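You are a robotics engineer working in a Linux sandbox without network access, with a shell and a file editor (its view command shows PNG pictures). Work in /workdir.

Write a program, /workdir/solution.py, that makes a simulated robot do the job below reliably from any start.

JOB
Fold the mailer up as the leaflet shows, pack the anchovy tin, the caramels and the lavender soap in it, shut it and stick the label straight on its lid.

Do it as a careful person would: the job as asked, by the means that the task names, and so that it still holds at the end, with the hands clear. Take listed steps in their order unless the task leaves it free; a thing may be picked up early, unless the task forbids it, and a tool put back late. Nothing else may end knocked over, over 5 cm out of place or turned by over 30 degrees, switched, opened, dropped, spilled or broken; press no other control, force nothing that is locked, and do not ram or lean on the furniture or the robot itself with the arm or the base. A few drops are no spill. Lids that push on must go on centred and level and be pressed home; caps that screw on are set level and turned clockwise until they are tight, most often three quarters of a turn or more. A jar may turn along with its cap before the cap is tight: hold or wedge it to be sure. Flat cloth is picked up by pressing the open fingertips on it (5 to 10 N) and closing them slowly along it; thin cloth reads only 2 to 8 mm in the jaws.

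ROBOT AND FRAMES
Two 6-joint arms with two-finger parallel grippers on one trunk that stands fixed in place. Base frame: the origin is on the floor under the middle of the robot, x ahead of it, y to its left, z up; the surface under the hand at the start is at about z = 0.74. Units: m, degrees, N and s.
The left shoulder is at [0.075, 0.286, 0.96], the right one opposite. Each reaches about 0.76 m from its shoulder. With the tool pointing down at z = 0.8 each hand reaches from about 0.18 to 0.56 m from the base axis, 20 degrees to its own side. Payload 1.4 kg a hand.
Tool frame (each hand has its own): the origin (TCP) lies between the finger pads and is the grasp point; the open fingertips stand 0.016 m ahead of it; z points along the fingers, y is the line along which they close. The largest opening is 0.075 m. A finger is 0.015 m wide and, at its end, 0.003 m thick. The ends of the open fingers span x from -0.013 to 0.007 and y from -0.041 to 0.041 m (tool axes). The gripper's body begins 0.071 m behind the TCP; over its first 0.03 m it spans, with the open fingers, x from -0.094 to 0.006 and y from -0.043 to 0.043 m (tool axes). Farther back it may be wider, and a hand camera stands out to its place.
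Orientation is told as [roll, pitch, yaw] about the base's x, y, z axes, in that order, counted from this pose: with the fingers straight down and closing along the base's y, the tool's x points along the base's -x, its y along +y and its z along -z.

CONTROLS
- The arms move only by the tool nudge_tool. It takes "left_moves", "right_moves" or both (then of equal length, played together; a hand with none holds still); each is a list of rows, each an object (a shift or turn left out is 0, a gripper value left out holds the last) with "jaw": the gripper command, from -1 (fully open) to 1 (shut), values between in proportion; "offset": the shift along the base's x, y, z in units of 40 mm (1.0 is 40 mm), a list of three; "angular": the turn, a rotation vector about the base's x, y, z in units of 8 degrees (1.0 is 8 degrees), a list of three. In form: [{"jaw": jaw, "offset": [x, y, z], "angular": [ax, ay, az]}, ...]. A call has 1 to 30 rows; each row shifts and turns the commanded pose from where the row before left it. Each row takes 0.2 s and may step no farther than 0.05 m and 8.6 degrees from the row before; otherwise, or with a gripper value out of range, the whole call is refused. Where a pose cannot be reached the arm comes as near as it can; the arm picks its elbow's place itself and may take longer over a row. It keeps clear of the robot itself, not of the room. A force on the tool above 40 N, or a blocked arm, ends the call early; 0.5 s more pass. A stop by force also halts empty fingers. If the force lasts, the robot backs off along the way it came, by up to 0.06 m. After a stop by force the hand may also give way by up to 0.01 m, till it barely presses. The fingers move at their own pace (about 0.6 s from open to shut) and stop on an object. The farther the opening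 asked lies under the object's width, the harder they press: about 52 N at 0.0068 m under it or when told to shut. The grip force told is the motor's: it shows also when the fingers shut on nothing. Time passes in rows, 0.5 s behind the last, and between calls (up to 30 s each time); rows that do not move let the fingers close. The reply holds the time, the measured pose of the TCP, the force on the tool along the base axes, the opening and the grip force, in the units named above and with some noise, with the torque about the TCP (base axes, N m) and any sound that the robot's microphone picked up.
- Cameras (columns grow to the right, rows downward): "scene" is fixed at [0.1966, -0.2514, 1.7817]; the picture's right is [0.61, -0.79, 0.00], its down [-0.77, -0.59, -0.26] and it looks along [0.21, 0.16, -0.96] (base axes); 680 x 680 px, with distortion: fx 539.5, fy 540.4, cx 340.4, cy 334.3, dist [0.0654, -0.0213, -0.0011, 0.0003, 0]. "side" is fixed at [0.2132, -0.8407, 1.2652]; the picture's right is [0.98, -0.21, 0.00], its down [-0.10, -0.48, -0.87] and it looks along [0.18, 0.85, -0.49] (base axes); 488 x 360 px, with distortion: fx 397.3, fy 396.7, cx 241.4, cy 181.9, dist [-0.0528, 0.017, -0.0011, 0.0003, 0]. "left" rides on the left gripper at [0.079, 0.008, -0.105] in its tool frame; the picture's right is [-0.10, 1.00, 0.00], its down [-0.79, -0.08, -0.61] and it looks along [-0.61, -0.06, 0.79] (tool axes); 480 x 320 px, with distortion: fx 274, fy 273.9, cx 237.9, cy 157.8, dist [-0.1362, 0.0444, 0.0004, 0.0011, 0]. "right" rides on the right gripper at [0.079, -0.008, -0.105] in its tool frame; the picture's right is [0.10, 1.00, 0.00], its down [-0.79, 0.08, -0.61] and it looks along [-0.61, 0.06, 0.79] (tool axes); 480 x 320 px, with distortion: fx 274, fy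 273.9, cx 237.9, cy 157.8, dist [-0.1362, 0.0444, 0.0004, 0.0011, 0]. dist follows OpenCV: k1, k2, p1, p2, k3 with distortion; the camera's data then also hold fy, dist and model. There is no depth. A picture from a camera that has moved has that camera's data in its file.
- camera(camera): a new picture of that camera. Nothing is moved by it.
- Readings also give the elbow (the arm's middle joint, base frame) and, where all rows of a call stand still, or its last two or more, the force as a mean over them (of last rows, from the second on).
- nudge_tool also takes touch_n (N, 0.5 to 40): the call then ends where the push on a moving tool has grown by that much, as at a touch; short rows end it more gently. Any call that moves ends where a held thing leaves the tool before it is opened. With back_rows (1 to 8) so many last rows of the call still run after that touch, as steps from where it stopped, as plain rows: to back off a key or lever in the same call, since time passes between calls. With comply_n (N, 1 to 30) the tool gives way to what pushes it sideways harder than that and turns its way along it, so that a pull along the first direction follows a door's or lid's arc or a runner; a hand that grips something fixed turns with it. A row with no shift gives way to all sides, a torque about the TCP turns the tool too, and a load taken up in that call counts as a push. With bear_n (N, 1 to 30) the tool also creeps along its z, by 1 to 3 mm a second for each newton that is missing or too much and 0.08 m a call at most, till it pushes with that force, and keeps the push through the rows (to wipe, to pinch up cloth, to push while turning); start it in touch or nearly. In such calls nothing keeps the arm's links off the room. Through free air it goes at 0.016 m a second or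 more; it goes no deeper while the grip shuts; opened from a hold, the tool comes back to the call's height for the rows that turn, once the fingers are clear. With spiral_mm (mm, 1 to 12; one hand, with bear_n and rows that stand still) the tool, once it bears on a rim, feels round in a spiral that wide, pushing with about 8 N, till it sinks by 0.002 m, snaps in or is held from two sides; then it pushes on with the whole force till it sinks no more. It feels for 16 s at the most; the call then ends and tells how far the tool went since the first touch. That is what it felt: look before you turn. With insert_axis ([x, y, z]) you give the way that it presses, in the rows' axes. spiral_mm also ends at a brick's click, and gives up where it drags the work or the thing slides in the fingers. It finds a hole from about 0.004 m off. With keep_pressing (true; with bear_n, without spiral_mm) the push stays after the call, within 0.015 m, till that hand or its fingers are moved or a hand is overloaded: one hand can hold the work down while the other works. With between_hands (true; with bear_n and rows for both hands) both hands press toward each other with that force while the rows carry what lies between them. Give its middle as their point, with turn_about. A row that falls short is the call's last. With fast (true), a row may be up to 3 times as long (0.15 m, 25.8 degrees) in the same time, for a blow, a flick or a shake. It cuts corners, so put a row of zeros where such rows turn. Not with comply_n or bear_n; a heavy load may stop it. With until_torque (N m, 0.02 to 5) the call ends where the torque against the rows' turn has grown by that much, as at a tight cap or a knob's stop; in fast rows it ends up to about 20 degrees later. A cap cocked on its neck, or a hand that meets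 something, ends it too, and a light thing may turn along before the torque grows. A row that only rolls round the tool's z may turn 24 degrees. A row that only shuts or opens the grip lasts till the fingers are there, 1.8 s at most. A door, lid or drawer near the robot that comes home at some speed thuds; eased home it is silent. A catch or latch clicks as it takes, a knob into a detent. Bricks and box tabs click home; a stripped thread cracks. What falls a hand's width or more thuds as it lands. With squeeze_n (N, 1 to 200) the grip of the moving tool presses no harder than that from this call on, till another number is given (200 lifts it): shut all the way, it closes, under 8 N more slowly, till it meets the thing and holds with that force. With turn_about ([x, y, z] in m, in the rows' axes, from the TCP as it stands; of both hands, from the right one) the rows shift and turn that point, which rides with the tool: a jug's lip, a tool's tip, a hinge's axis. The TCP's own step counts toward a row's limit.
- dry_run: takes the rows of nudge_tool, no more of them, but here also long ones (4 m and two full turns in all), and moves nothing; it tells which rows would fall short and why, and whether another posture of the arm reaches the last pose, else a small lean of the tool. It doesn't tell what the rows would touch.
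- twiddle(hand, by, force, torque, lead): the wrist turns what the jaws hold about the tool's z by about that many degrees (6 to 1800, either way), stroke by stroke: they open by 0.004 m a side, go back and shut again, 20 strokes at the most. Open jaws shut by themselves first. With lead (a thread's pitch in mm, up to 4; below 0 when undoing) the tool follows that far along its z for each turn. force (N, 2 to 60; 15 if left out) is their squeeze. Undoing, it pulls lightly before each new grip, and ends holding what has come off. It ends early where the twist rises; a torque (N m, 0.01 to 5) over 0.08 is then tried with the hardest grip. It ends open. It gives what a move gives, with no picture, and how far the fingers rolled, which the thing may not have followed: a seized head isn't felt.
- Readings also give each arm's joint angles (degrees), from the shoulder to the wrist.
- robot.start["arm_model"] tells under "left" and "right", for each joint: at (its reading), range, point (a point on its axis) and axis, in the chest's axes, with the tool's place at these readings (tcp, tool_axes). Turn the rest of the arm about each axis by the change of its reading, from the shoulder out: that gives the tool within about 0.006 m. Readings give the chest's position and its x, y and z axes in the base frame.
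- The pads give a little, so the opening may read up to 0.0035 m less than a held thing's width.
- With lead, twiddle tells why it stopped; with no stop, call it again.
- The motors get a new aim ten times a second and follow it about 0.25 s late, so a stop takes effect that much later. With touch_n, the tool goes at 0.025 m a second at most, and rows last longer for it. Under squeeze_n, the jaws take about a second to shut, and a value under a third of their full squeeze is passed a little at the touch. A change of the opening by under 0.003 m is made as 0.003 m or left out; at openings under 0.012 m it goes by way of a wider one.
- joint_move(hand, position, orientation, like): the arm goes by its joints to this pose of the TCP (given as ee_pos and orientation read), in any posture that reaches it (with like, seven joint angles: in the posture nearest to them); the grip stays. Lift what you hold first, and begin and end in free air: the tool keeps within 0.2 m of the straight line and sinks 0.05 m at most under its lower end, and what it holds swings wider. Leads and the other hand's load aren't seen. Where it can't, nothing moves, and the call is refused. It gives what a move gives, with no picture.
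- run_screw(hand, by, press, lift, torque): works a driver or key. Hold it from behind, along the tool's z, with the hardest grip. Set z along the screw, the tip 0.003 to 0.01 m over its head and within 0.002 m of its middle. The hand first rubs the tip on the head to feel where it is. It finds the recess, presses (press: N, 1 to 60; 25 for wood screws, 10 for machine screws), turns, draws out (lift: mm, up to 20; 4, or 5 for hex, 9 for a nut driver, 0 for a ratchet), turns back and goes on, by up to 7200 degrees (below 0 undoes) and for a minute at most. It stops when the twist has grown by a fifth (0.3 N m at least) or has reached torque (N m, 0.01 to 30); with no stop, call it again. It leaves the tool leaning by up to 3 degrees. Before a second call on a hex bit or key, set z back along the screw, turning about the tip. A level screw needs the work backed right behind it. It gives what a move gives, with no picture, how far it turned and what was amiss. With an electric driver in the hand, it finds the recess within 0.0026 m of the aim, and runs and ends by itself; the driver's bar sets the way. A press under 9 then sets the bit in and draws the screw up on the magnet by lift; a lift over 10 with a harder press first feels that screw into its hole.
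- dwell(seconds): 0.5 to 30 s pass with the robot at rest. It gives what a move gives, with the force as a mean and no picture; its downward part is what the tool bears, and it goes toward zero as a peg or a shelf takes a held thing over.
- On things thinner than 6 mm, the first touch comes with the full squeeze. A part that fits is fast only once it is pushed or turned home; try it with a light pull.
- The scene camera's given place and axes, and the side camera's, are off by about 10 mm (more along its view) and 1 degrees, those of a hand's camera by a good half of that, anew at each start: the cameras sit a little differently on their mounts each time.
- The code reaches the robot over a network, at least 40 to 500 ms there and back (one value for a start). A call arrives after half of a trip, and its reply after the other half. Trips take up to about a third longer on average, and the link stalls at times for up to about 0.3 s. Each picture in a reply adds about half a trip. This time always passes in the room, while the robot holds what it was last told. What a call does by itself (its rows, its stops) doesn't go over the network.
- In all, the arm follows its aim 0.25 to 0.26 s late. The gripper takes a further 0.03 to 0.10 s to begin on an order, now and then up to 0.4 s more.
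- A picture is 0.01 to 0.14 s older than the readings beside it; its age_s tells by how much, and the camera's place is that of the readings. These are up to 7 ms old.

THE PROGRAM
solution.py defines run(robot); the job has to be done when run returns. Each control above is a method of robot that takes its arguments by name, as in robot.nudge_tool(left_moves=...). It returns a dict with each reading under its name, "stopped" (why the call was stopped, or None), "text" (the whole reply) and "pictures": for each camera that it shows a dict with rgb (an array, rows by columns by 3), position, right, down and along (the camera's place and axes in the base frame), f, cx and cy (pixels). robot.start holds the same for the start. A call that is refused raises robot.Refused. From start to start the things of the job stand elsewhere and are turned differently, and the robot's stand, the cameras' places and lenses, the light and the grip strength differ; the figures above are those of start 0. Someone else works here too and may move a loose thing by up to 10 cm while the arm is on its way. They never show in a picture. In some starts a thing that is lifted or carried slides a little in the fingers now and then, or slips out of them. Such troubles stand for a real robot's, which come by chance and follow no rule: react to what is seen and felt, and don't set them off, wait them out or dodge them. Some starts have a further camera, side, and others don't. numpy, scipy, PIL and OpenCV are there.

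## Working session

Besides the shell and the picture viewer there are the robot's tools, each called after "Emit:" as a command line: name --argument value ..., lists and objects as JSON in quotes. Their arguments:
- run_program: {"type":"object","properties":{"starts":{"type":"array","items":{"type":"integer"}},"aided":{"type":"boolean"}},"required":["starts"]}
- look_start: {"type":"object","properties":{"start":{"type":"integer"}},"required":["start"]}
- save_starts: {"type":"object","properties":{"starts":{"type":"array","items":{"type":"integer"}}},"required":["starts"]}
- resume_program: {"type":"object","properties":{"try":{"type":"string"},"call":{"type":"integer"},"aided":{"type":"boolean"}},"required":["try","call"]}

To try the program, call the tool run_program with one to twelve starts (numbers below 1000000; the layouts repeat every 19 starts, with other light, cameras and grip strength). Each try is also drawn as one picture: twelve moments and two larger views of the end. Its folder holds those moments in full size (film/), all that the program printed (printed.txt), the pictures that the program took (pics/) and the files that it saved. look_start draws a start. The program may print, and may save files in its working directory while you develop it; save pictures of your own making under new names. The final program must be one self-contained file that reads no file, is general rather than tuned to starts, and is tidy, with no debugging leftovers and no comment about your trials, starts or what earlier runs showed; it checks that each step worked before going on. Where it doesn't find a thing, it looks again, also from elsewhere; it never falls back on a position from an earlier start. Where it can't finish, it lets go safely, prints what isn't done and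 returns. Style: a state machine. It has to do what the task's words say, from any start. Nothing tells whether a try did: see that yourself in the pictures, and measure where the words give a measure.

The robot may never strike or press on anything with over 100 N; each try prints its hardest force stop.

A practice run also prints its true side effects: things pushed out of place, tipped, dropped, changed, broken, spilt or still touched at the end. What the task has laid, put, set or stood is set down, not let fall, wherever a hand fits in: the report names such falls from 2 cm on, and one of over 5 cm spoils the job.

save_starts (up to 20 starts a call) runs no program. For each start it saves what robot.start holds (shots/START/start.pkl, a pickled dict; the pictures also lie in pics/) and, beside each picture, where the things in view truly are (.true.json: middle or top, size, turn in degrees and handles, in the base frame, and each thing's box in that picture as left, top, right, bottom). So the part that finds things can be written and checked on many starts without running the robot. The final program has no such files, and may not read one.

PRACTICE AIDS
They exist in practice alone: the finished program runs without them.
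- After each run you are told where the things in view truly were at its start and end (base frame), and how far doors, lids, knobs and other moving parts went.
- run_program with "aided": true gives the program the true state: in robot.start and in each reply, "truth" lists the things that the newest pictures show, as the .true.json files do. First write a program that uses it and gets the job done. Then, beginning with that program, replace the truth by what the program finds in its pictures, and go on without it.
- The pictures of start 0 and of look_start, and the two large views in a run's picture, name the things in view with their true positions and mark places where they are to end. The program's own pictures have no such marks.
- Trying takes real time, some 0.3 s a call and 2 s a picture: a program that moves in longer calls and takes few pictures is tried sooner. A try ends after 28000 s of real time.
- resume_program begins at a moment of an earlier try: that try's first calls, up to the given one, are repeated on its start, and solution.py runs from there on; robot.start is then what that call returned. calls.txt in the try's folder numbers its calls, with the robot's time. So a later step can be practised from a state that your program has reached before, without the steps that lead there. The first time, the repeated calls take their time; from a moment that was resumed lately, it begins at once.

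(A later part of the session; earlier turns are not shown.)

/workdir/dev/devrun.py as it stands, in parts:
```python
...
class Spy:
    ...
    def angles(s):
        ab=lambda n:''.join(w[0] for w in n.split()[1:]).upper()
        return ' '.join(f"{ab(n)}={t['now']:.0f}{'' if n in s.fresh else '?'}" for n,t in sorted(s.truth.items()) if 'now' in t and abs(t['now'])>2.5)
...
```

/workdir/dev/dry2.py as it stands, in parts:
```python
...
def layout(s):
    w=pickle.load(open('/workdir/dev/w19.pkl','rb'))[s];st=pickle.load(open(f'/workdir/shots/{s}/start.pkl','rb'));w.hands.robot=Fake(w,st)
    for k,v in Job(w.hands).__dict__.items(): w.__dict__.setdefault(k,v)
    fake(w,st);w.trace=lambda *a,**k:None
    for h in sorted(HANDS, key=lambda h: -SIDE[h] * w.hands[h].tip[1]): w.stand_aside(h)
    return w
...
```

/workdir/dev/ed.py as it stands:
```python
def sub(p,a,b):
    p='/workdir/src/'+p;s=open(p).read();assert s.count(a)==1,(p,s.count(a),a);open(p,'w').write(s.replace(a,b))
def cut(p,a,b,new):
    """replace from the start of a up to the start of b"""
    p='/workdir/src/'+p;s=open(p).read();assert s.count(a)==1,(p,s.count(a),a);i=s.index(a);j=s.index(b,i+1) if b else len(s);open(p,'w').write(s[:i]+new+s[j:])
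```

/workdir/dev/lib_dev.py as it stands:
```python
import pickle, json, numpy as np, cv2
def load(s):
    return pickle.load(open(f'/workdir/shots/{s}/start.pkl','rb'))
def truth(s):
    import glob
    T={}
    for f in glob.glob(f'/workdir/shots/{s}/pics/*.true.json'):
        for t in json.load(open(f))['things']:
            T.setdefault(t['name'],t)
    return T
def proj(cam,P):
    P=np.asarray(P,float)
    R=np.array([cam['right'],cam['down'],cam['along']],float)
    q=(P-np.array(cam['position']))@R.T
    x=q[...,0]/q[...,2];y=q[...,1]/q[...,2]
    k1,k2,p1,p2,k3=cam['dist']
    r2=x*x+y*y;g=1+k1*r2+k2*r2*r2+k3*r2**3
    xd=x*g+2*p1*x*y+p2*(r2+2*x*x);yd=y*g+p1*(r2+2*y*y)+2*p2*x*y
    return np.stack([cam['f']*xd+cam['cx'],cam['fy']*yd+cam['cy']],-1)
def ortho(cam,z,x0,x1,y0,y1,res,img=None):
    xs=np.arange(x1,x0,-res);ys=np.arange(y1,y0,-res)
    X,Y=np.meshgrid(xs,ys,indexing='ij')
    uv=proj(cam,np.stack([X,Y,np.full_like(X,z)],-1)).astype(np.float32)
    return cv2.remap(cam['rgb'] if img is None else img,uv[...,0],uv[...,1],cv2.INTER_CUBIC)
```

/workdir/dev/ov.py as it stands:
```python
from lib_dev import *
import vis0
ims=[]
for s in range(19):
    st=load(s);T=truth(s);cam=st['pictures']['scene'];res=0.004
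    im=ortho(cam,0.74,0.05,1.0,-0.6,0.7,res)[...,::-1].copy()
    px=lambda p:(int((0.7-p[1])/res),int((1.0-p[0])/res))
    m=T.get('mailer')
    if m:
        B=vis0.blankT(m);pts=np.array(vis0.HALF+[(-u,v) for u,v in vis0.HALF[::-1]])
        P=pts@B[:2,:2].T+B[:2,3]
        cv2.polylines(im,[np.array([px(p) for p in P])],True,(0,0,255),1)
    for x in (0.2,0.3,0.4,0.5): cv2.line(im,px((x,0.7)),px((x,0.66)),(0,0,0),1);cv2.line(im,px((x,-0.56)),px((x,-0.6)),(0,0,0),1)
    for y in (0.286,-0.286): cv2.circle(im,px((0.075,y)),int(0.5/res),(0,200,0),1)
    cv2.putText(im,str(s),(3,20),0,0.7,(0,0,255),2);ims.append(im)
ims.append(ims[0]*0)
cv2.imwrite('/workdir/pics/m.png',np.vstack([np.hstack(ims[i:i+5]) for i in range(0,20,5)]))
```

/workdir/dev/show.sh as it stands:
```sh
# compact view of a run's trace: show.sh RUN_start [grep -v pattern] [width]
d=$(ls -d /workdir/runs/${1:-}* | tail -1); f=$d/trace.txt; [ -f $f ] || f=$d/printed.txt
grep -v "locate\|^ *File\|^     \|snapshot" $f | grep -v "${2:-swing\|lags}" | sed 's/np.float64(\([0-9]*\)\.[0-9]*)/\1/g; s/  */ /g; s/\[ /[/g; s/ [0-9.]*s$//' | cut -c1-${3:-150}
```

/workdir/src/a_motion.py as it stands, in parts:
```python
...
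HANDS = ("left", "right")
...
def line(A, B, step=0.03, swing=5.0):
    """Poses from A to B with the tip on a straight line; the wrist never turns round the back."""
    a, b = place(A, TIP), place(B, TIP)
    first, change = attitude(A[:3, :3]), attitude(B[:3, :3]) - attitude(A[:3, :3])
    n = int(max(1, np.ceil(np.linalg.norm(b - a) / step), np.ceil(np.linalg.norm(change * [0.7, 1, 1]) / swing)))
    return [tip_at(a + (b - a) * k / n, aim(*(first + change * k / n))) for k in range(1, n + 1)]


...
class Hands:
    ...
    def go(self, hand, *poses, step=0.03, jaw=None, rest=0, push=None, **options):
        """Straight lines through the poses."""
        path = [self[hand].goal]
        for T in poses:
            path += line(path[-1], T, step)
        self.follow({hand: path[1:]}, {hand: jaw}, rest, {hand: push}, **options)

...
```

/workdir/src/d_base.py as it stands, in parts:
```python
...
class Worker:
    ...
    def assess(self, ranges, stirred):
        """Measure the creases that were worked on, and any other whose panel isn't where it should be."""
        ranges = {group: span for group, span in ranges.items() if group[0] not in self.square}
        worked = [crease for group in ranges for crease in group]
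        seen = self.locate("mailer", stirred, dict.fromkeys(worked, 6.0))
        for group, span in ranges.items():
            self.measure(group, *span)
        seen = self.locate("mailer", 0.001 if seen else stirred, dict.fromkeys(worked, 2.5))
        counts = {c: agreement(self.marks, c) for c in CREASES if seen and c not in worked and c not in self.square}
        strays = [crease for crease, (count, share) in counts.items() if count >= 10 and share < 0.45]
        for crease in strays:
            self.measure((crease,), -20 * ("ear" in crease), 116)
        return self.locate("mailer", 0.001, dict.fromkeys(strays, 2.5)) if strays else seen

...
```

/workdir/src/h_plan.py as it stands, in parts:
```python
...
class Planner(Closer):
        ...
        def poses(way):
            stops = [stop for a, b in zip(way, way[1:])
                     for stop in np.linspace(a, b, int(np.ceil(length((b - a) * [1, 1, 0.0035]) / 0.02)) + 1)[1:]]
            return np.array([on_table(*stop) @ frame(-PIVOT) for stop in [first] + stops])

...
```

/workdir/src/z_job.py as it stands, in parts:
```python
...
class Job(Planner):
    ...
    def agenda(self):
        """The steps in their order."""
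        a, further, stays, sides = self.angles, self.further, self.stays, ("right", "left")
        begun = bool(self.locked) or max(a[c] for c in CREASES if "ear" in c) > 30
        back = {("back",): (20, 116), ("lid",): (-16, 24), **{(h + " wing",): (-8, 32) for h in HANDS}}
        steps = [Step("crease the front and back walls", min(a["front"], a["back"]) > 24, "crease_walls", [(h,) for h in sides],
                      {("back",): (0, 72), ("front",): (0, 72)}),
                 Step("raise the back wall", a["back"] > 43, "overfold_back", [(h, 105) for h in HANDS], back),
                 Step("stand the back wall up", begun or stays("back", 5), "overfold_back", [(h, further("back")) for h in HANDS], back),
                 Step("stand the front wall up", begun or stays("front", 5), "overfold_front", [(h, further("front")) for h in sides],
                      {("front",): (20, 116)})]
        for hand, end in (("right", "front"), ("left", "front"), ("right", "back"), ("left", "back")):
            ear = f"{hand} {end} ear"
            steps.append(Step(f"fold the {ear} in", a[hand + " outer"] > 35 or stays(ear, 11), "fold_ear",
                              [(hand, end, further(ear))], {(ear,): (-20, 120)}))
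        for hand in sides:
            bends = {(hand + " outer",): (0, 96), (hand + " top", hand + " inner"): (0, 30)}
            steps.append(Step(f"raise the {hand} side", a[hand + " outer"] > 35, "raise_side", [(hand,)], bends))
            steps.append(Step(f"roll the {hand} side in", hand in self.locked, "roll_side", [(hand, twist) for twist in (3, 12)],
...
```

```bash
cd /workdir; python - <<'E'
import sys;sys.path.insert(0,'/workdir/dev')
from ed import *
sub('a_motion.py','''        """Straight lines through the poses."""
        path = [self[hand].goal]
        for T in poses:
            path += line(path[-1], T, step)
''','''        """Straight lines through the poses, slowly over the last stretch."""
        path = [self[hand].goal]
        for T in poses:
            path += line(path[-1], T, step)
        path[-1:] = line(path[-2], path[-1], 0.0101)
''')
sub('z_job.py','''**{(h + " wing",): (-8, 32) for h in HANDS}}''','''**{(h + " wing",): (-8, 32) for h in HANDS},
                **{(h + " back ear",): (-24, 12) for h in HANDS}}''')
sub('z_job.py','''                      {("front",): (20, 116)})]''','''                      {("front",): (20, 116), **{(h + " front ear",): (-24, 12) for h in HANDS}})]''')
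sub('d_base.py','''if seen and c not in worked and c not in self.square}''','''if seen and c not in worked and c not in self.square
                  and not ("ear" in c and self.angles[c.split()[0] + " outer"] > 35)}''')
E
bash dev/show.sh 076_start1 "lags\|swing" 150 | tail -n +22 | head -60; bash dev/show.sh 076_start4 "lags\|swing" 150 | tail -n +22 | head -40
```

```text
 [54] SEE feeder 451 -123 y-30.2 err -13 -2 -0.2
 [54] search anchovy tin 1.22
 [54] SEE anchovy tin 450 395 y-5.0 err -9 -9 -2.0
 [54] search caramels 1.06
 [54] SEE caramels 489 540 y68.8 err -9 -8 -0.2
 [54] search lavender soap 1.00
 [54] SEE lavender soap 332 -113 y28.1 err -11 -1 0.1
 [54] rooms [-47.6 -50.8]
 [54] station for 2 steps, worth 3
 [54] to [340. 180.] 8 in 7
 [55] room l 29
 [57] room r 38
 [61] SEE mailer 261 176 y-14.2 err -11 -2 -0.2
 [71] SEE mailer 332 174 y3.8 err -10 -2 -0.2
 [73] room l 49
 [76] room r 34
 [80] SEE mailer 331 174 y3.7 err -11 -2 -0.3
 [89] SEE mailer 339 178 y5.5 err -10 -3 -0.5
 [91] room l 49
 [94] room r 38
 [98] SEE mailer 339 179 y5.5 err -10 -2 -0.5
 [106] SEE mailer 339 179 y6.0 err -11 -3 -0.0
 [108] room l 65
 [111] room r 112
 [112] rooms [-0.4 -36.2]
 [112] == crease the front and back walls ('right',)
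 [113] room r -5
 [114] STOPPED stopped in row 13 (right hand): the arm was blocked (arm near the robot's body); the commanded pose is now the measured one
 !! stopped in row 13 (right hand): the arm was blocked (arm near the robot's body); the commanded pose is now the measured one ['travel', 'go', 'foll
While working: stopped in row 13 (right hand): the arm was blocked (arm near the robot's body); the commanded pose is now the measured one
 [119] room r 108
 [124] SEE mailer 340 180 y6.0 err -10 -2 0.0
 [124] scan back 0 242
 [124] scan front 0 158
 [124] SEE mailer 340 180 y6.0 err -10 -2 0.0
 [124] SEE feeder 453 -120 y-30.1 err -11 1 -0.1
 [124] SEE anchovy tin 449 399 y-3.2 err -10 -5 -0.2
 [124] SEE caramels 487 543 y69.4 err -11 -5 0.4
 [124] SEE lavender soap 333 -111 y28.1 err -10 1 0.1
 [124] rooms [1.1 -36.5]
 [124] station for 2 steps, worth 1
 [124] == crease the front and back walls ('right',)
 [125] room r -5
 [126] >> right hand out of reach, approached as far as the arm can: row 13 (row 13: the arm would meet the robot's body; short by 0.011 m and 0.0 deg
 [129] SEE mailer 339 180 y6.0 err -11 -2 0.0
 [130] room l 27
 [134] SEE mailer 340 179 y6.0 err -10 -3 0.0
 [137] >> right hand out of reach, approached as far as the arm can: row 1 (row 1: the arm would meet the robot's body; short by 0.019 m and 1.0 degre
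 [138] >> right hand out of reach, approached as far as the arm can: row 1 (row 1: the arm would meet the robot's body; short by 0.036 m and 1.0 degre
 !! an arm fell short of its path ['reach_edge', 'go', 'go', 'follow', 'send']
While working: an arm fell short of its path
 [144] room r 108
 [147] room l 65
 [152] SEE mailer 339 179 y6.1 err -11 -2 0.1
 [152] scan back 0 243
 [152] scan front 0 159
 [152] SEE mailer 339 180 y6.1 err -11 -1 0.1
 [152] SEE feeder 453 -120 y-30.1 err -11 1 -0.1
 [152] SEE anchovy tin 449 400 y-3.0 err -10 -4 0.0
 [152] SEE caramels 487 543 y69.6 err -11 -5 0.6
 [58] search leaflet 0.62
 [58] search leaflet 0.62
 [58] SEE mailer 272 39 y-8.3 err 10 -1 0.7
 [58] search feeder 1.17
 [58] SEE feeder 404 -261 y7.5 err 15 3 0.5
 [58] search anchovy tin 0.67
 [58] SEE anchovy tin 201 451 y151.9 err 2 -7 2.9
 [58] search caramels 0.93
 [58] SEE caramels 393 364 y10.0 err 5 -3 1.0
 [58] search lavender soap 1.09
 [58] SEE lavender soap 287 -292 y42.6 err 16 1 0.6
 [58] rooms [-47.8 -41. ]
 [58] station for 1 steps, worth 4
 [58] to [340. 210.] 32 in 21
 [58] clearing anchovy tin
 [62] SEE anchovy tin 201 451 y151.6 err 2 -7 2.6
 [63] room l 1
 [66] SEE anchovy tin 201 451 y152.2 err 2 -7 3.2
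 [72] dragged l [-106.2 574.6 35.2] miss [0.8 7. 11.9] felt [0.7 1.9 4. ]
 !! the left hand can't reach [0.3 0.6 0.8] ['drag', 'let_go', 'go', 'follow', 'plan']
While arranging: the left hand can't reach [0.3 0.6 0.8]
 !! the left hand can't reach [0.3 0.6 0.9] ['recovering', 'withdraw', 'go', 'follow', 'plan']
 !! the left hand can't reach [0.3 0.6 0.9] ['travel', 'rise', 'go', 'follow', 'plan']
 [78] room r 51
 [83] SEE mailer 272 38 y-8.4 err 10 -2 0.6
 [83] scan back 0 177
 [83] scan front 8 22
 [83] SEE mailer 272 38 y-8.5 err 10 -2 0.5
 [83] SEE mailer 272 38 y-8.4 err 10 -2 0.6
 [83] scan back 0 164
 [83] scan front 8 22
 [83] SEE mailer 272 38 y-8.5 err 10 -2 0.5 F=3(0)
 [83] SEE feeder 404 -264 y7.5 err 15 0 0.5
 [83] SEE anchovy tin 252 626 y150.8 err -2 -5 1.8
 [83] SEE caramels 392 364 y10.3 err 4 -3 1.3
 [83] SEE lavender soap 286 -292 y42.5 err 15 1 0.5
 [83] rooms [-47.8 -39.8]
 [83] station for 1 steps, worth 4
 [83] to [340. 210.] 32 in 21
 [83] clearing caramels
```

```bash
cd /workdir; python dev/ov.py 2>&1 | tail -3
```

```text
(no output)
```

View /workdir/pics/m.png

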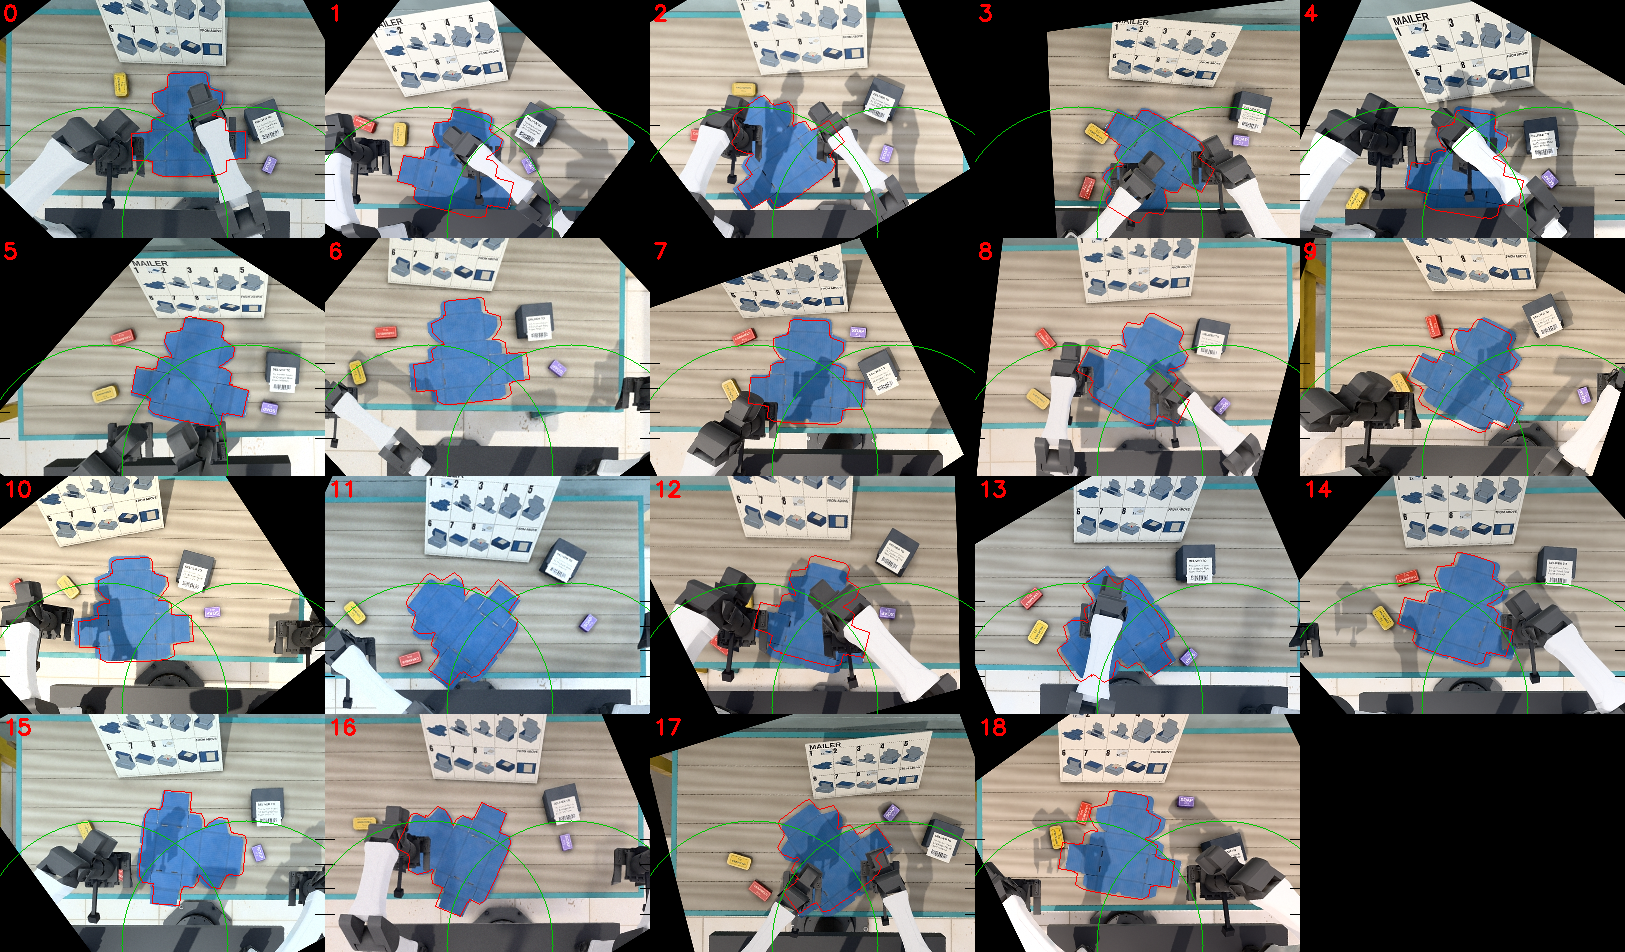

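```bash
cd /workdir && wc -l src/*.py && ls dev && cat solution.py && cat dev/rig2.py
```

```text
   456 src/a_motion.py
    71 src/b_mailer.py
   124 src/c_room.py
   408 src/c_sight.py
   299 src/d_base.py
   403 src/e_fold.py
   152 src/f_pack.py
   162 src/g_lid.py
   235 src/h_plan.py
   148 src/z_job.py
  2458 total
__pycache__
aid.py
all19.sh
an1.py
an2.py
an3.py
an4.py
an5.py
an6.py
an7.py
blk.py
brief.sh
cal5.pkl
cal5.py
check.py
clr.py
coll.py
coll2.py
crop.py
devrun.py
dry.py
dry2.py
ed.py
exp_walls.py
facts.py
hh.pkl
hhfit.pkl
kin.py
lay.py
lay2.py
lg.py
lib_dev.py
lk.py
logv.py
lv.py
mk19.py
mkpairs.py
mont.py
o_back.py
o_ear.py
o_hold.py
o_hold2.py
o_label.py
o_tuck.py
o_tuck2.py
o_wing.py
opt.py
ov.py
pairs.pkl
reg.py
reh.py
rig.py
rig2.py
show.sh
t1.py
t10.py
t11.py
t12.py
t13.py
t14.py
t15.py
t16.py
t17.py
t18.py
t2.py
t20.py
t21.py
t22.py
t23.py
t3.py
t30.py
t31.py
t32.py
t33.py
t34.py
t4.py
t40.py
t41.py
t42.py
t5.py
t50.py
t51.py
t52.py
t6.py
t7.py
t8.py
t9.py
v1.py
v2.py
v3.py
vis0.py
w19.pkl
import sys; sys.path.insert(0,'/workdir/dev')
from rig2 import *
def run(robot):
    w,spy=begin(robot); drive(w,'surveying',mishaps=6)
"""Harness for the vision-driven program: tracing against truth, snapshots, look logs."""
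from devrun import *
from sol import *
import time,copy,traceback
cv2.setNumThreads(1)
NAMES={'mailer front wall':'front','mailer back wall':'back','mailer lid':'lid','mailer tuck flap':'tuck'}
for h in HANDS:
    NAMES.update({f'mailer {h} front ear':f'{h} front ear',f'mailer {h} back ear':f'{h} back ear',f'mailer {h} lid wing':f'{h} wing',f'mailer {h} outer wall':f'{h} outer',f'mailer {h} wall top':f'{h} top',f'mailer {h} inner wall':f'{h} inner'})
AB={n:(''.join(w[0] for w in n.split()).upper()) for n in CREASES}
def true_pose(spy,n):
    t=spy.truth.get('label' if n=='feeder' else n)
    return t and on_table(*t['centre'][:2],t['yaw']+90*(n in('mailer','feeder','label')))
def _trace(self,text,hand=None,tip=TIP):
    spy=getattr(self.hands,'robot',None)
    if spy is None: return
    s=''
    if hand:
        a=self.hands[hand];I=inverse(self.box)
        s=f" {hand[0]} {place(I@a.pose,tip)*1e3} miss {(place(I@a.goal,tip)-place(I@a.pose,tip))*1e3} felt {I[:3,:3]@a.felt()}"
    print(f"  [{spy.n}] {text}{s}")
Worker.trace=_trace
_view=Sight.view
def view(self,camera,picture=None):
    v=_view(self,camera,picture);spy=self.hands.robot;v.n=getattr(spy,'n',0)
    if hasattr(spy,'fresh'): v.fresh=set(spy.fresh)
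    return v
Sight.view=view
_locate=Worker.locate
def locate(self,thing,stirred=0.0,slack={},anywhere=False):
    spy=self.hands.robot
    if spy is None: return _locate(self,thing,stirred,slack,anywhere)
    rec=(thing,stirred,slack,self.sight.state.copy(),self.sight.doubt.astype(np.float32),dict(self.sight.heights),self.sight.root,dict(self.angles),[v.n for v in self.views])
    for v in self.views:
        if v.n not in spy.views:
            w=copy.copy(v);w.rgb=cv2.imencode('.png',np.clip(v.rgb*150,0,255).astype(np.uint8))[1];w.hidden=cv2.imencode('.png',v.hidden.astype(np.uint8))[1];w.shades={};spy.views[v.n]=1;pickle.dump(('view',v.n,w),spy.looks)
    t0=time.time();ok=_locate(self,thing,stirred,slack,anywhere);fresh=set().union(*[v.fresh for v in self.views]);pickle.dump(('look',spy.n,rec,spy.truth,fresh),spy.looks);spy.looks.flush()
    s=f"  [{spy.n}] SEE {thing} {'' if ok else 'UNSEEN'}"
    if thing in self.sight.heights:
        P=self.sight.pose(thing);T=true_pose(spy,thing) if thing!='feeder' or not getattr(self,'peeled',0) else None;s+=' %.0f %.0f y%.1f'%(*P[:2,3]*1e3,heading(P))
        if T is not None: s+=' err %.0f %.0f %.1f'%(*(P-T)[:2,3]*1e3,wrap(heading(P)-heading(T),180 if thing in GOODS else 360))
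    if thing=='mailer':
        tr={NAMES[n]:t['now'] for n,t in spy.truth.items() if n in NAMES and n in fresh};last=spy.__dict__.setdefault('lastA',{})
        for c,a in self.angles.items():
            if abs(a-last.get(c,0))>2 or (c in tr and abs(a-tr[c])>4): s+=f" {AB[c]}={a:.0f}"+(f"({tr[c]:.0f})" if c in tr else '');last[c]=a
    print(s,'%.1fs'%(time.time()-t0));return ok
Worker.locate=locate
def top():
    return getattr(S,'Job',Worker)
def begin(robot,run=None,n=0):
    spy=Spy(robot,n);spy.views={};spy.looks=open('looks.pkl','wb');pickle.dump(('start',robot.start),spy.looks);sys.stdout=open('trace.txt','w',buffering=1)
    if run is None: w=top()(Hands(spy))
    else:
        w,tr=restore(run,n);w.__class__=top();w.hands.robot=spy;spy.truth={**tr,**spy.truth};w.views=[]
        if 'rolled' in w.__dict__: w.square=set();w.locked=set();[w.lock(h) for h in w.__dict__.pop('rolled')]
        for k,v in top()(w.hands).__dict__.items(): w.__dict__.setdefault(k,v)
    return w,spy
def keep(w):
    v=w.views;w.views=[];st=w.__dict__.pop('step',None);snap((w,w.hands.robot.truth),w.hands);w.views=v;w.step=st
def drive(w,state='choosing',until=None,most=99,mishaps=3,tries=3):
    """Run the state machine; stop before a step whose name holds `until`."""
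    spy=w.hands.robot;n=0;n0=spy.n;t0=time.time()
    try:
        while state:
            if state=='choosing' and spy.n>n0: keep(w)
            if state=='recovering' and w.mishaps>=mishaps or state=='arranging' and w.attempts[w.step.name]>tries: break
            if state=='arranging':
                n+=1
                if n>most or until and until in w.step.name: break
            if hasattr(w,'advance'): state=w.advance(state)
            else: state=getattr(w,state)()
    except Exception: traceback.print_exc(file=sys.stdout)
    finally: print('END',state,spy.n,'%.0fs'%(time.time()-t0),time.strftime('%H:%M'),spy.angles(),'|',spy.box());finish(spy)
_init=Trouble.__init__
def _ti(s,*a): _init(s,*a);print('  !!',*a,[f.name for f in traceback.extract_stack()][-6:-1])
Trouble.__init__=_ti
def finish(spy):
    import resource
    print('cpu %.0fs mem %dMB'%(time.process_time(),resource.getrusage(0).ru_maxrss/1024));sys.stdout.flush();sys.stdout=sys.__stdout__
```

```bash
cd /workdir && cat src/a_motion.py
```

```text
import re
from collections import Counter, namedtuple
from contextlib import suppress
from types import SimpleNamespace

import numpy as np
import cv2
from scipy.spatial.transform import Rotation

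HANDS = ("left", "right")
SIDE = {"left": 1.0, "right": -1.0}
OTHER = {"left": "right", "right": "left"}
TABLE = 0.74
OPEN, SHUT = -1.0, 1.0


class Trouble(Exception):
    """A step that could not be done."""


# ---------------------------------------------------------------- geometry

def length(v):
    return np.linalg.norm(v, axis=-1)


def unit(v):
    v = np.asarray(v, float)
    return v / length(v)[..., None]


def turn(v):
    """Rotation matrix of a rotation vector."""
    return cv2.Rodrigues(np.asarray(v, float))[0]


def rx(degrees):
    return turn([np.radians(degrees), 0, 0])


def ry(degrees):
    return turn([0, np.radians(degrees), 0])


def rz(degrees):
    return turn([0, 0, np.radians(degrees)])


def frame(p=(0, 0, 0), R=np.eye(3)):
    T = np.eye(4)
    T[:3, :3] = R
    T[:3, 3] = p
    return T


def inverse(T):
    return frame(-T[:3, :3].T @ T[:3, 3], T[:3, :3].T)


def place(T, points):
    """Points as moved by a pose, or by each of a stack of poses."""
    shift = T[..., :3, 3] if T.ndim == 2 or np.ndim(points) == 1 else T[..., None, :3, 3]
    return np.asarray(points, float) @ np.swapaxes(T[..., :3, :3], -1, -2) + shift


def gap(A, B):
    """Shift and rotation vector that lead from pose B to pose A."""
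    R = A[:3, :3] @ B[:3, :3].T
    axis = np.array([R[2, 1] - R[1, 2], R[0, 2] - R[2, 0], R[1, 0] - R[0, 1]]) / 2
    sine = np.sqrt(axis @ axis)
    angle = np.arctan2(sine, (np.trace(R) - 1) / 2)
    if angle > 3.0:
        return np.r_[A[:3, 3] - B[:3, 3], Rotation.from_matrix(R).as_rotvec()]
    return np.r_[A[:3, 3] - B[:3, 3], axis * (angle / sine if sine > 1e-9 else 1.0)]


def moved(T, step):
    return frame(T[:3, 3] + step[:3], turn(step[3:]) @ T[:3, :3])


def shifted(T, shift):
    return frame(T[:3, 3] + shift, T[:3, :3])


def wrap(degrees, period=360.0):
    return (degrees + period / 2) % period - period / 2


def heading(T):
    return np.degrees(np.arctan2(T[1, 0], T[0, 0]))


def on_table(x, y, yaw):
    return frame([x, y, TABLE], rz(yaw))


DOWN = np.diag([-1.0, 1.0, -1.0])
TIP = np.array([0.001, 0.0, 0.016])


def aim(yaw=0.0, ahead=0.0, leftward=0.0):
    """Tool axes: fingers down, turned by yaw, then swung so that they point ahead and to the left."""
    return turn(np.radians([leftward, -ahead, 0])) @ rz(yaw) @ DOWN


def tip_at(point, R, tip=TIP):
    """The tool pose that puts a point of the tool, by default its tip, on a point."""
    return frame(np.asarray(point, float) - R @ tip, R)


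def attitude(R):
    """The angles of aim that give these tool axes."""
    axis = np.cross([0, 0, -1.0], R[:, 2])
    sine = np.linalg.norm(axis)
    swing = axis * (np.arctan2(sine, -R[2, 2]) / sine if sine > 1e-9 else 1.0)
    return np.array([heading(turn(-swing) @ R @ DOWN), -np.degrees(swing[1]), np.degrees(swing[0])])


def line(A, B, step=0.03, swing=5.0):
    """Poses from A to B with the tip on a straight line; the wrist never turns round the back."""
    a, b = place(A, TIP), place(B, TIP)
    first, change = attitude(A[:3, :3]), attitude(B[:3, :3]) - attitude(A[:3, :3])
    n = int(max(1, np.ceil(np.linalg.norm(b - a) / step), np.ceil(np.linalg.norm(change * [0.7, 1, 1]) / swing)))
    return [tip_at(a + (b - a) * k / n, aim(*(first + change * k / n))) for k in range(1, n + 1)]


# ---------------------------------------------------------------- arms

JOINTS = [0, 1, 3, 4, 5, 6]
WRIST = np.array([-0.044, 0.0, -0.1663, 1.0])  # where the last two axes meet, in the tool's frame
FRICTION = np.radians([0.35, 1.35, 1.15, 0.85, 0.8, 0.85])
SAG = np.radians([0.0, 0.0, 0.3, -0.1, 0.0, 0.0])
STIFFNESS = np.array([80.0, 80, 80, 10, 10, 10])
WRIST_SAG = np.radians([0, 0, 0, 1.0, 1.5, 0])
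# Errors of an arm: joint zeros, gear ratios, give under weight, backlash, foot, camera mount.
ERROR_SIZES = np.r_[[0.03] * 6, [0.012] * 6, [0, 0.002, 0.003, 0.01, 0.01, 0], [0.002] * 6,
                    [0.003] * 3, [0.006] * 3, [0.005] * 3, [0.01] * 3] + 1e-9


class Arm:
    """Kinematics of one arm, its calibration, and the state of its command."""

    contact = TIP
    adrift = False

    def __init__(self, name, start):
        model, chest = start["arm_model"][name], np.array(start["chest position"])
        self.name = name
        self.zero = np.radians(model["at"])[JOINTS]
        self.limits = np.radians(model["range"])[JOINTS]
        self.points = np.array(model["point"])[JOINTS] + chest
        self.axes = np.array([unit(model["axis"][j]) for j in JOINTS])
        self.lines = np.stack([np.c_[self.points, np.ones(6)], np.c_[self.axes, np.zeros(6)]], -1)
        self.twists = np.zeros((6, 4, 4))
        self.twists[:, :3, :3] = np.cross(self.axes[:, None], -np.eye(3))
        self.twists[:, :3, 3] = np.cross(self.points, self.axes)
        self.tool = frame(model["tcp"] + chest, Rotation.from_matrix(np.transpose(model["tool_axes"])).as_matrix())
        self.middle = np.radians([30, 35, 85, 55, 90, 0])
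        self.errors = np.zeros(len(ERROR_SIZES))
        self.lead = np.c_[-SAG, FRICTION]
        self.doubt = np.tile(np.eye(2) * np.radians(0.4) ** 2, (6, 1, 1))
        self.read(start)
        self.restart()

    def chain(self, q):
        """The tool's pose, and a point and the direction of each joint's axis; q may be a stack."""
        angles = (q - self.zero)[..., None, None]
        turns = np.eye(4) + np.sin(angles) * self.twists + (1 - np.cos(angles)) * (self.twists @ self.twists)
        for j in range(1, 6):
            turns[..., j, :, :] = turns[..., j - 1, :, :] @ turns[..., j, :, :]
        lines = turns @ self.lines
        return turns[..., 5, :, :] @ self.tool, lines[..., :3, 0], lines[..., :3, 1]

    def posture(self, T):
        """The joints, elbow up, for a stack of poses; beyond its reach the elbow comes out below zero."""
        s, z = SIDE[self.name], T[..., :3, 2]
        wrist = T[..., :3, :] @ WRIST - [0.06, s * 0.3, 0.96]
        swing = np.arctan2(wrist[..., 1], wrist[..., 0])
        ahead = np.stack([np.cos(swing), np.sin(swing), 0 * swing], -1)
        across = np.stack([-np.sin(swing), np.cos(swing), 0 * swing], -1)
        pitch = np.arctan2(-z[..., 2], (z * ahead).sum(-1))
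        out = (wrist * ahead).sum(-1) - 0.02 - 0.074 * np.cos(pitch)
        up = wrist[..., 2] + 0.074 * np.sin(pitch)
        upper, fore, kink = 0.264, np.hypot(0.245, 0.06), np.arctan2(0.06, 0.245)
        cosine = (out ** 2 + up ** 2 - upper ** 2 - fore ** 2) / (2 * upper * fore)
        bend = np.arccos(np.clip(cosine, -1, 1))
        shoulder = np.arctan2(out, up) - np.arctan2(fore * np.sin(bend), upper + fore * np.cos(bend))
        elbow = bend + kink - 3 * np.maximum(cosine - 1, 0)
        top = ahead * np.sin(pitch)[..., None] + np.cos(pitch)[..., None] * [0, 0, 1.0]
        roll = np.arctan2((T[..., :3, 1] * top).sum(-1), -(T[..., :3, 0] * top).sum(-1))
        sway = np.arcsin(np.clip((z * across).sum(-1), -1, 1))
        return np.stack([-s * swing, shoulder, elbow, pitch - shoulder - elbow + np.pi / 2, np.pi / 2 + s * sway, -s * roll], -1)

    def jacobian(self, q):
        T, points, axes = self.chain(q)
        r = T[:3, 3] - points
        return T, np.vstack([(axes[:, [1, 2, 0]] * r[:, [2, 0, 1]] - axes[:, [2, 0, 1]] * r[:, [1, 2, 0]]).T, axes.T])

    def weight(self, q):
        """Rough torque of the arm's weight about each joint."""
        T, points, axes = self.chain(q)
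        centres = np.vstack([points[0], (points[1:5] + points[2:6]) / 2, place(T, [-0.035, 0, -0.11])])
        masses = 9.81 * np.array([0, 1.4, 1.0, 0.45, 0.4, 0.7])
        moments = np.cumsum((centres * masses[:, None])[::-1], 0)[::-1] - points * np.cumsum(masses[::-1])[::-1, None]
        return axes[:, 1] * moments[:, 0] - axes[:, 0] * moments[:, 1]

    def joint_errors(self, errors, q, weight, play):
        return errors[:6] + errors[6:12] * (q - self.middle) + errors[12:18] * weight + errors[18:24] * play

    @staticmethod
    def foot(errors):
        return frame(errors[24:27], turn(errors[27:30]))

    def true_pose(self, errors, q, weight, play):
        return self.foot(errors) @ self.chain(q + self.joint_errors(errors, q, weight, play))[0]

    def recalibrate(self, errors):
        """Take new errors; the arm stays where it is."""
        self.errors = errors
        self.goal = self.true_pose(errors, self.goal_q, self.weight(self.goal_q), 0)

    def solve(self, T):
        """Joint readings at which the tool truly has the pose T."""
        T = inverse(self.foot(self.errors)) @ T
        q = self.posture(T)
        if self.room(q) > -10:
            now, J = self.jacobian(q)
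            q = q + np.linalg.solve(J.T @ J + 1e-6 * np.eye(6), J.T @ gap(T, now))
        return q - self.joint_errors(self.errors, q - self.errors[:6], self.weight(q), 0)

    def room(self, q):
        """Degrees left to the nearest joint limit, or to the stretched elbow."""
        return np.degrees(np.minimum(np.minimum(q - self.limits[:, 0], self.limits[:, 1] - q).min(-1), q[..., 2] - np.radians(20)))

    def slack(self, q):
        """Room (m) to the end of the reach and to the joints' limits, where a degree counts as 3 mm."""
        return np.minimum((self.room(q - self.errors[:6]) - 2.5) * 0.003, 0.516 * (1 - np.cos((q[..., 2] - 0.24) / 2)) - 0.008)

    def read(self, reply):
        R = Rotation.from_euler("xyz", reply[self.name + "_orientation"], degrees=True).as_matrix() @ DOWN
        self.read_pose = frame(reply[self.name + "_ee_pos"], R)
        q = np.radians(reply[self.name + "_joint angles"])[JOINTS]
        T, J = self.jacobian(q)
        trust = np.array([10, 10, 10, 1, 1, 1.0])
        J = J * trust[:, None]
        self.q = q + np.linalg.solve(J.T @ J + np.eye(6), J.T @ (gap(self.read_pose, T) * trust))
        self.opening = reply[self.name + "_opening"]
        self.force = np.array(reply[self.name + "_ft_force"])

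    @property
    def pose(self):
        return self.true_pose(self.errors, self.q, self.weight(self.q), self.play)

    @property
    def tip(self):
        return place(self.pose, TIP)

    def restart(self):
        """Take the command to stand where the arm is."""
        self.command, self.goal_q = self.read_pose.copy(), self.q.copy()
        self.play, self.push, self.before = np.zeros(6), np.zeros(3), self.q.copy()
        self.goal = self.pose

    def wanted(self):
        return self.goal_q - self.errors[18:24] * self.play

    def order(self):
        """The command that leads the joints by their friction, their sag and the push that is asked."""
        q = self.wanted()
        lead = self.lead[:, 0] + self.play * self.lead[:, 1] - WRIST_SAG * self.weight(q)
        give = self.levers(q).T @ self.push / STIFFNESS
        shares = np.linspace(0, 1, 41)
        trails = length((lead + np.outer(shares, give)) @ self.jacobian(q)[1][:3].T)
        give *= shares[trails < 0.058 + 0.0037 * length(self.push)].max(initial=0.0)  # an arm that trails by more counts as blocked
        return self.chain(np.clip(q + lead + give, self.limits[:, 0] + 0.04, self.limits[:, 1] - 0.04))[0]

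    def levers(self, q):
        T, points, axes = self.chain(q)
        return np.cross(axes, place(T, self.contact) - points).T

    def felt(self):
        """The force with which the tip pushes, from how far the joints are held back."""
        levers = self.levers(self.q)
        torque = (self.wanted() - self.q) * STIFFNESS + levers.T @ self.push
        trust = 1 / (FRICTION * STIFFNESS)
        return np.linalg.lstsq(levers.T * trust[:, None], torque * trust, rcond=None)[0]

    def plan(self, path, push=None):
        """The commands for a path of true poses; push is one force to ramp to, or one for each pose."""
        push = np.zeros(3) if push is None else np.asarray(push, float)
        pushes = push if push.ndim == 2 else np.linspace(self.push, push, len(path) + 1)[1:]
        joints, commands = [self.solve(T) for T in path], []
        if self.room(np.array(joints)).min() < min(1.5, self.room(self.goal_q) - 0.5):
            raise Trouble(f"the {self.name} hand can't reach {np.round(path[-1][:3, 3], 3)}")
        for T, q, self.push in zip(path, joints, pushes):
            self.play = np.clip(self.play + (q - self.goal_q) / np.radians(0.15), -1, 1)
            self.goal, self.goal_q = T, q
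            commands.append(self.order())
        return commands

    def learn(self):
        """After a move in free air: refine by how much each joint has to be led."""
        miss, went = self.wanted() - self.q, self.q - self.before
        drift = np.radians(0.04 + 0.15 * min(1.0, np.abs(went).max() / 0.3)) ** 2
        for j in range(6):
            self.doubt[j] += np.eye(2) * drift
            sliding = went[j] * self.play[j] > np.radians(0.15)
            if abs(self.play[j]) > 0.9 and (sliding or miss[j] * self.play[j] > 0) and abs(miss[j]) < 0.05:
                row = np.array([1.0, self.play[j]])
                gain = self.doubt[j] @ row / (row @ self.doubt[j] @ row + np.radians(0.13) ** 2)
                self.lead[j] = np.clip(self.lead[j] + gain * miss[j], [-0.017, 0.0], [0.017, 0.044])
                self.doubt[j] -= np.outer(gain, row @ self.doubt[j])

    def correct(self):
        """The command that takes up what the joints still lack."""
        miss = self.wanted() - self.q
        self.play = np.where(np.abs(miss) > np.radians([0.1, 0.15, 0.15, 0.25, 0.25, 0.4]), np.sign(miss), self.play)
        return self.order()

    def miss(self):
        return gap(self.goal, self.pose)


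class Hands:
    """Moves both arms along paths of true tool poses."""

    carrying = False

    def __init__(self, robot):
        self.robot = robot
        self.arms = {h: Arm(h, robot.start) for h in HANDS}
        self.reply = robot.start
        self.heard = ""

    def __getitem__(self, hand):
        return self.arms[hand]

    def call(self, tool, **arguments):
        reply = getattr(self.robot, tool)(**arguments)
        self.heard += "".join(row for row in reply["text"].splitlines() if row.startswith("heard"))
        if "left_ee_pos" in reply:
            self.reply = reply
            for arm in self.arms.values():
                arm.read(reply)
        return reply

    def send(self, commands, jaws=None, free=False, **options):
        """Play lists of commands, one for each hand that moves; free says that they end in free air."""
        count = max(len(c) for c in commands.values())
        commands = {h: [self[h].command] + c + c[-1:] * (count - len(c)) for h, c in commands.items()}
        jaws = {h: np.pad(np.atleast_1d(j), (0, count), "edge") for h, j in (jaws or {}).items() if j is not None}
        rows = []
        for k in range(count):
            steps = {h: gap(c[k + 1], c[k]) for h, c in commands.items()}
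            parts = int(max(max(length(s[:3]) / 0.048, length(s[3:]) / 0.145) for s in steps.values())) + 1
            rows += [{h: (s / parts, {"jaw": float(jaws[h][k])} if h in jaws else {}) for h, s in steps.items()}] * parts
        for h in commands:
            self[h].before = self[h].q.copy()
        while rows:
            played = self.play(rows[:30], **options)
            if played is None:
                if max(length(gap(c[-1], self[h].command) * [1, 1, 1, 0.2, 0.2, 0.2]) for h, c in commands.items()) > 0.04:
                    raise Trouble("an arm fell short of its path")
                break
            rows = rows[played:]
        for h in commands:
            if free and not self[h].adrift:
                self[h].learn()

    def play(self, rows, **options):
        """Play rows, each a step and a jaw for the hands that move. Gives how many are done, or None if one fell short.

        Card that springs from between the fingers stops the arms; they then take up their commands again.
        """
        reply = self.call("nudge_tool", **{h + "_moves": [{"offset": (row[h][0][:3] / 0.04).tolist(), **row[h][1],
                                                           "angular": (np.degrees(row[h][0][3:]) / 8).tolist()} for row in rows]
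                                           for h in rows[0]}, **options)
        stop = reply["stopped"]
        short = re.search(r"(\w+) hand out of reach.*?row (\d+).*?short by ([\d.]+) m", reply["text"])
        last = re.search(r"row (\d+)", stop or "")
        played = int(last[1] if last else short[2] if short else len(rows))
        for h in rows[0]:
            for k, row in enumerate(rows[:played], 1):
                lost = float(short[3]) if short and short[1] == h and k == played else 0.0
                self[h].command = moved(self[h].command, row[h][0] * max(0.0, 1 - lost / (length(row[h][0][:3]) + 1e-9)))
        for h, arm in self.arms.items():
            arm.adrift |= bool(stop or short and h in rows[0])
        if stop and (self.carrying or "left the tool" not in stop):
            for arm in self.arms.values():
                arm.restart()
            raise Trouble(stop)
        if stop:
            commands = {h: [arm.command] for h, arm in self.arms.items()}
            for arm in self.arms.values():
                arm.command = arm.read_pose.copy()
            self.send(commands)
        return None if short and not stop else played

    def ease(self, hand):
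        """Take the lead out of the command: the hand stays where it is, and pushes no more."""
        arm, command = self[hand], self[hand].command
        arm.restart()
        arm.command = command
        self.send({hand: line(command, arm.order(), 0.015) + [arm.order()] * 2})

    def anchor(self, hand):
        """In free air: make sure that the command stands where it is thought to."""
        arm = self[hand]
        angles = Rotation.from_matrix(arm.command[:3, :3] @ DOWN).as_euler("xyz", degrees=True)
        try:
            self.call("joint_move", hand=hand, position=arm.command[:3, 3].tolist(), orientation=angles.tolist(),
                      like=self.reply[hand + "_joint angles"])
            arm.adrift = False
        except self.robot.Refused:
            arm.adrift = True

    def follow(self, paths, jaws=None, rest=0, pushes=None, **options):
        commands = {h: self[h].plan(path, (pushes or {}).get(h)) for h, path in paths.items()}
        self.send({h: c + c[-1:] * rest for h, c in commands.items()}, jaws, **options)

    def go(self, hand, *poses, step=0.03, jaw=None, rest=0, push=None, **options):
        """Straight lines through the poses, slowly over the last stretch."""
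        path = [self[hand].goal]
        for T in poses:
            path += line(path[-1], T, step)
        path[-1:] = line(path[-2], path[-1], 0.0101)
        self.follow({hand: path[1:]}, {hand: jaw}, rest, {hand: push}, **options)

    def press(self, hand, push, rows=3):
        """Stay, and push with this force."""
        self.follow({hand: [self[hand].goal] * rows}, pushes={hand: push})

    def settle(self, hand, within=0.0012, tries=3):
        """In free air: correct the command till the tip is where it should be."""
        arm = self[hand]
        for _ in range(tries):
            miss = arm.miss()
            if np.linalg.norm(miss[:3]) < within and np.linalg.norm(miss[3:]) < 0.015:
                break
            self.send({hand: [arm.correct()] * 2}, free=True)

    def limber(self):
        """Rock all joints a little, to learn their friction."""
        middle = {h: np.clip(arm.goal_q, arm.limits[:, 0] + 0.12, arm.limits[:, 1] - 0.12) for h, arm in self.arms.items()}
        for sign in (1, -1, 1, -1):
            paths = {}
            for h, arm in self.arms.items():
                end = middle[h] + sign * np.radians([2, 2, -2, 2, 2, 2])
                paths[h] = [arm.true_pose(arm.errors, q, arm.weight(q), 0) for q in np.linspace(arm.goal_q, end, 5)[1:]]
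            self.follow(paths, rest=1, free=True)

    def grip(self, hand, jaw, **options):
        self.send({hand: [self[hand].command] * 2}, {hand: jaw}, **options)

    def picture(self, camera):
        return self.call("camera", camera=camera)["pictures"][camera]
```

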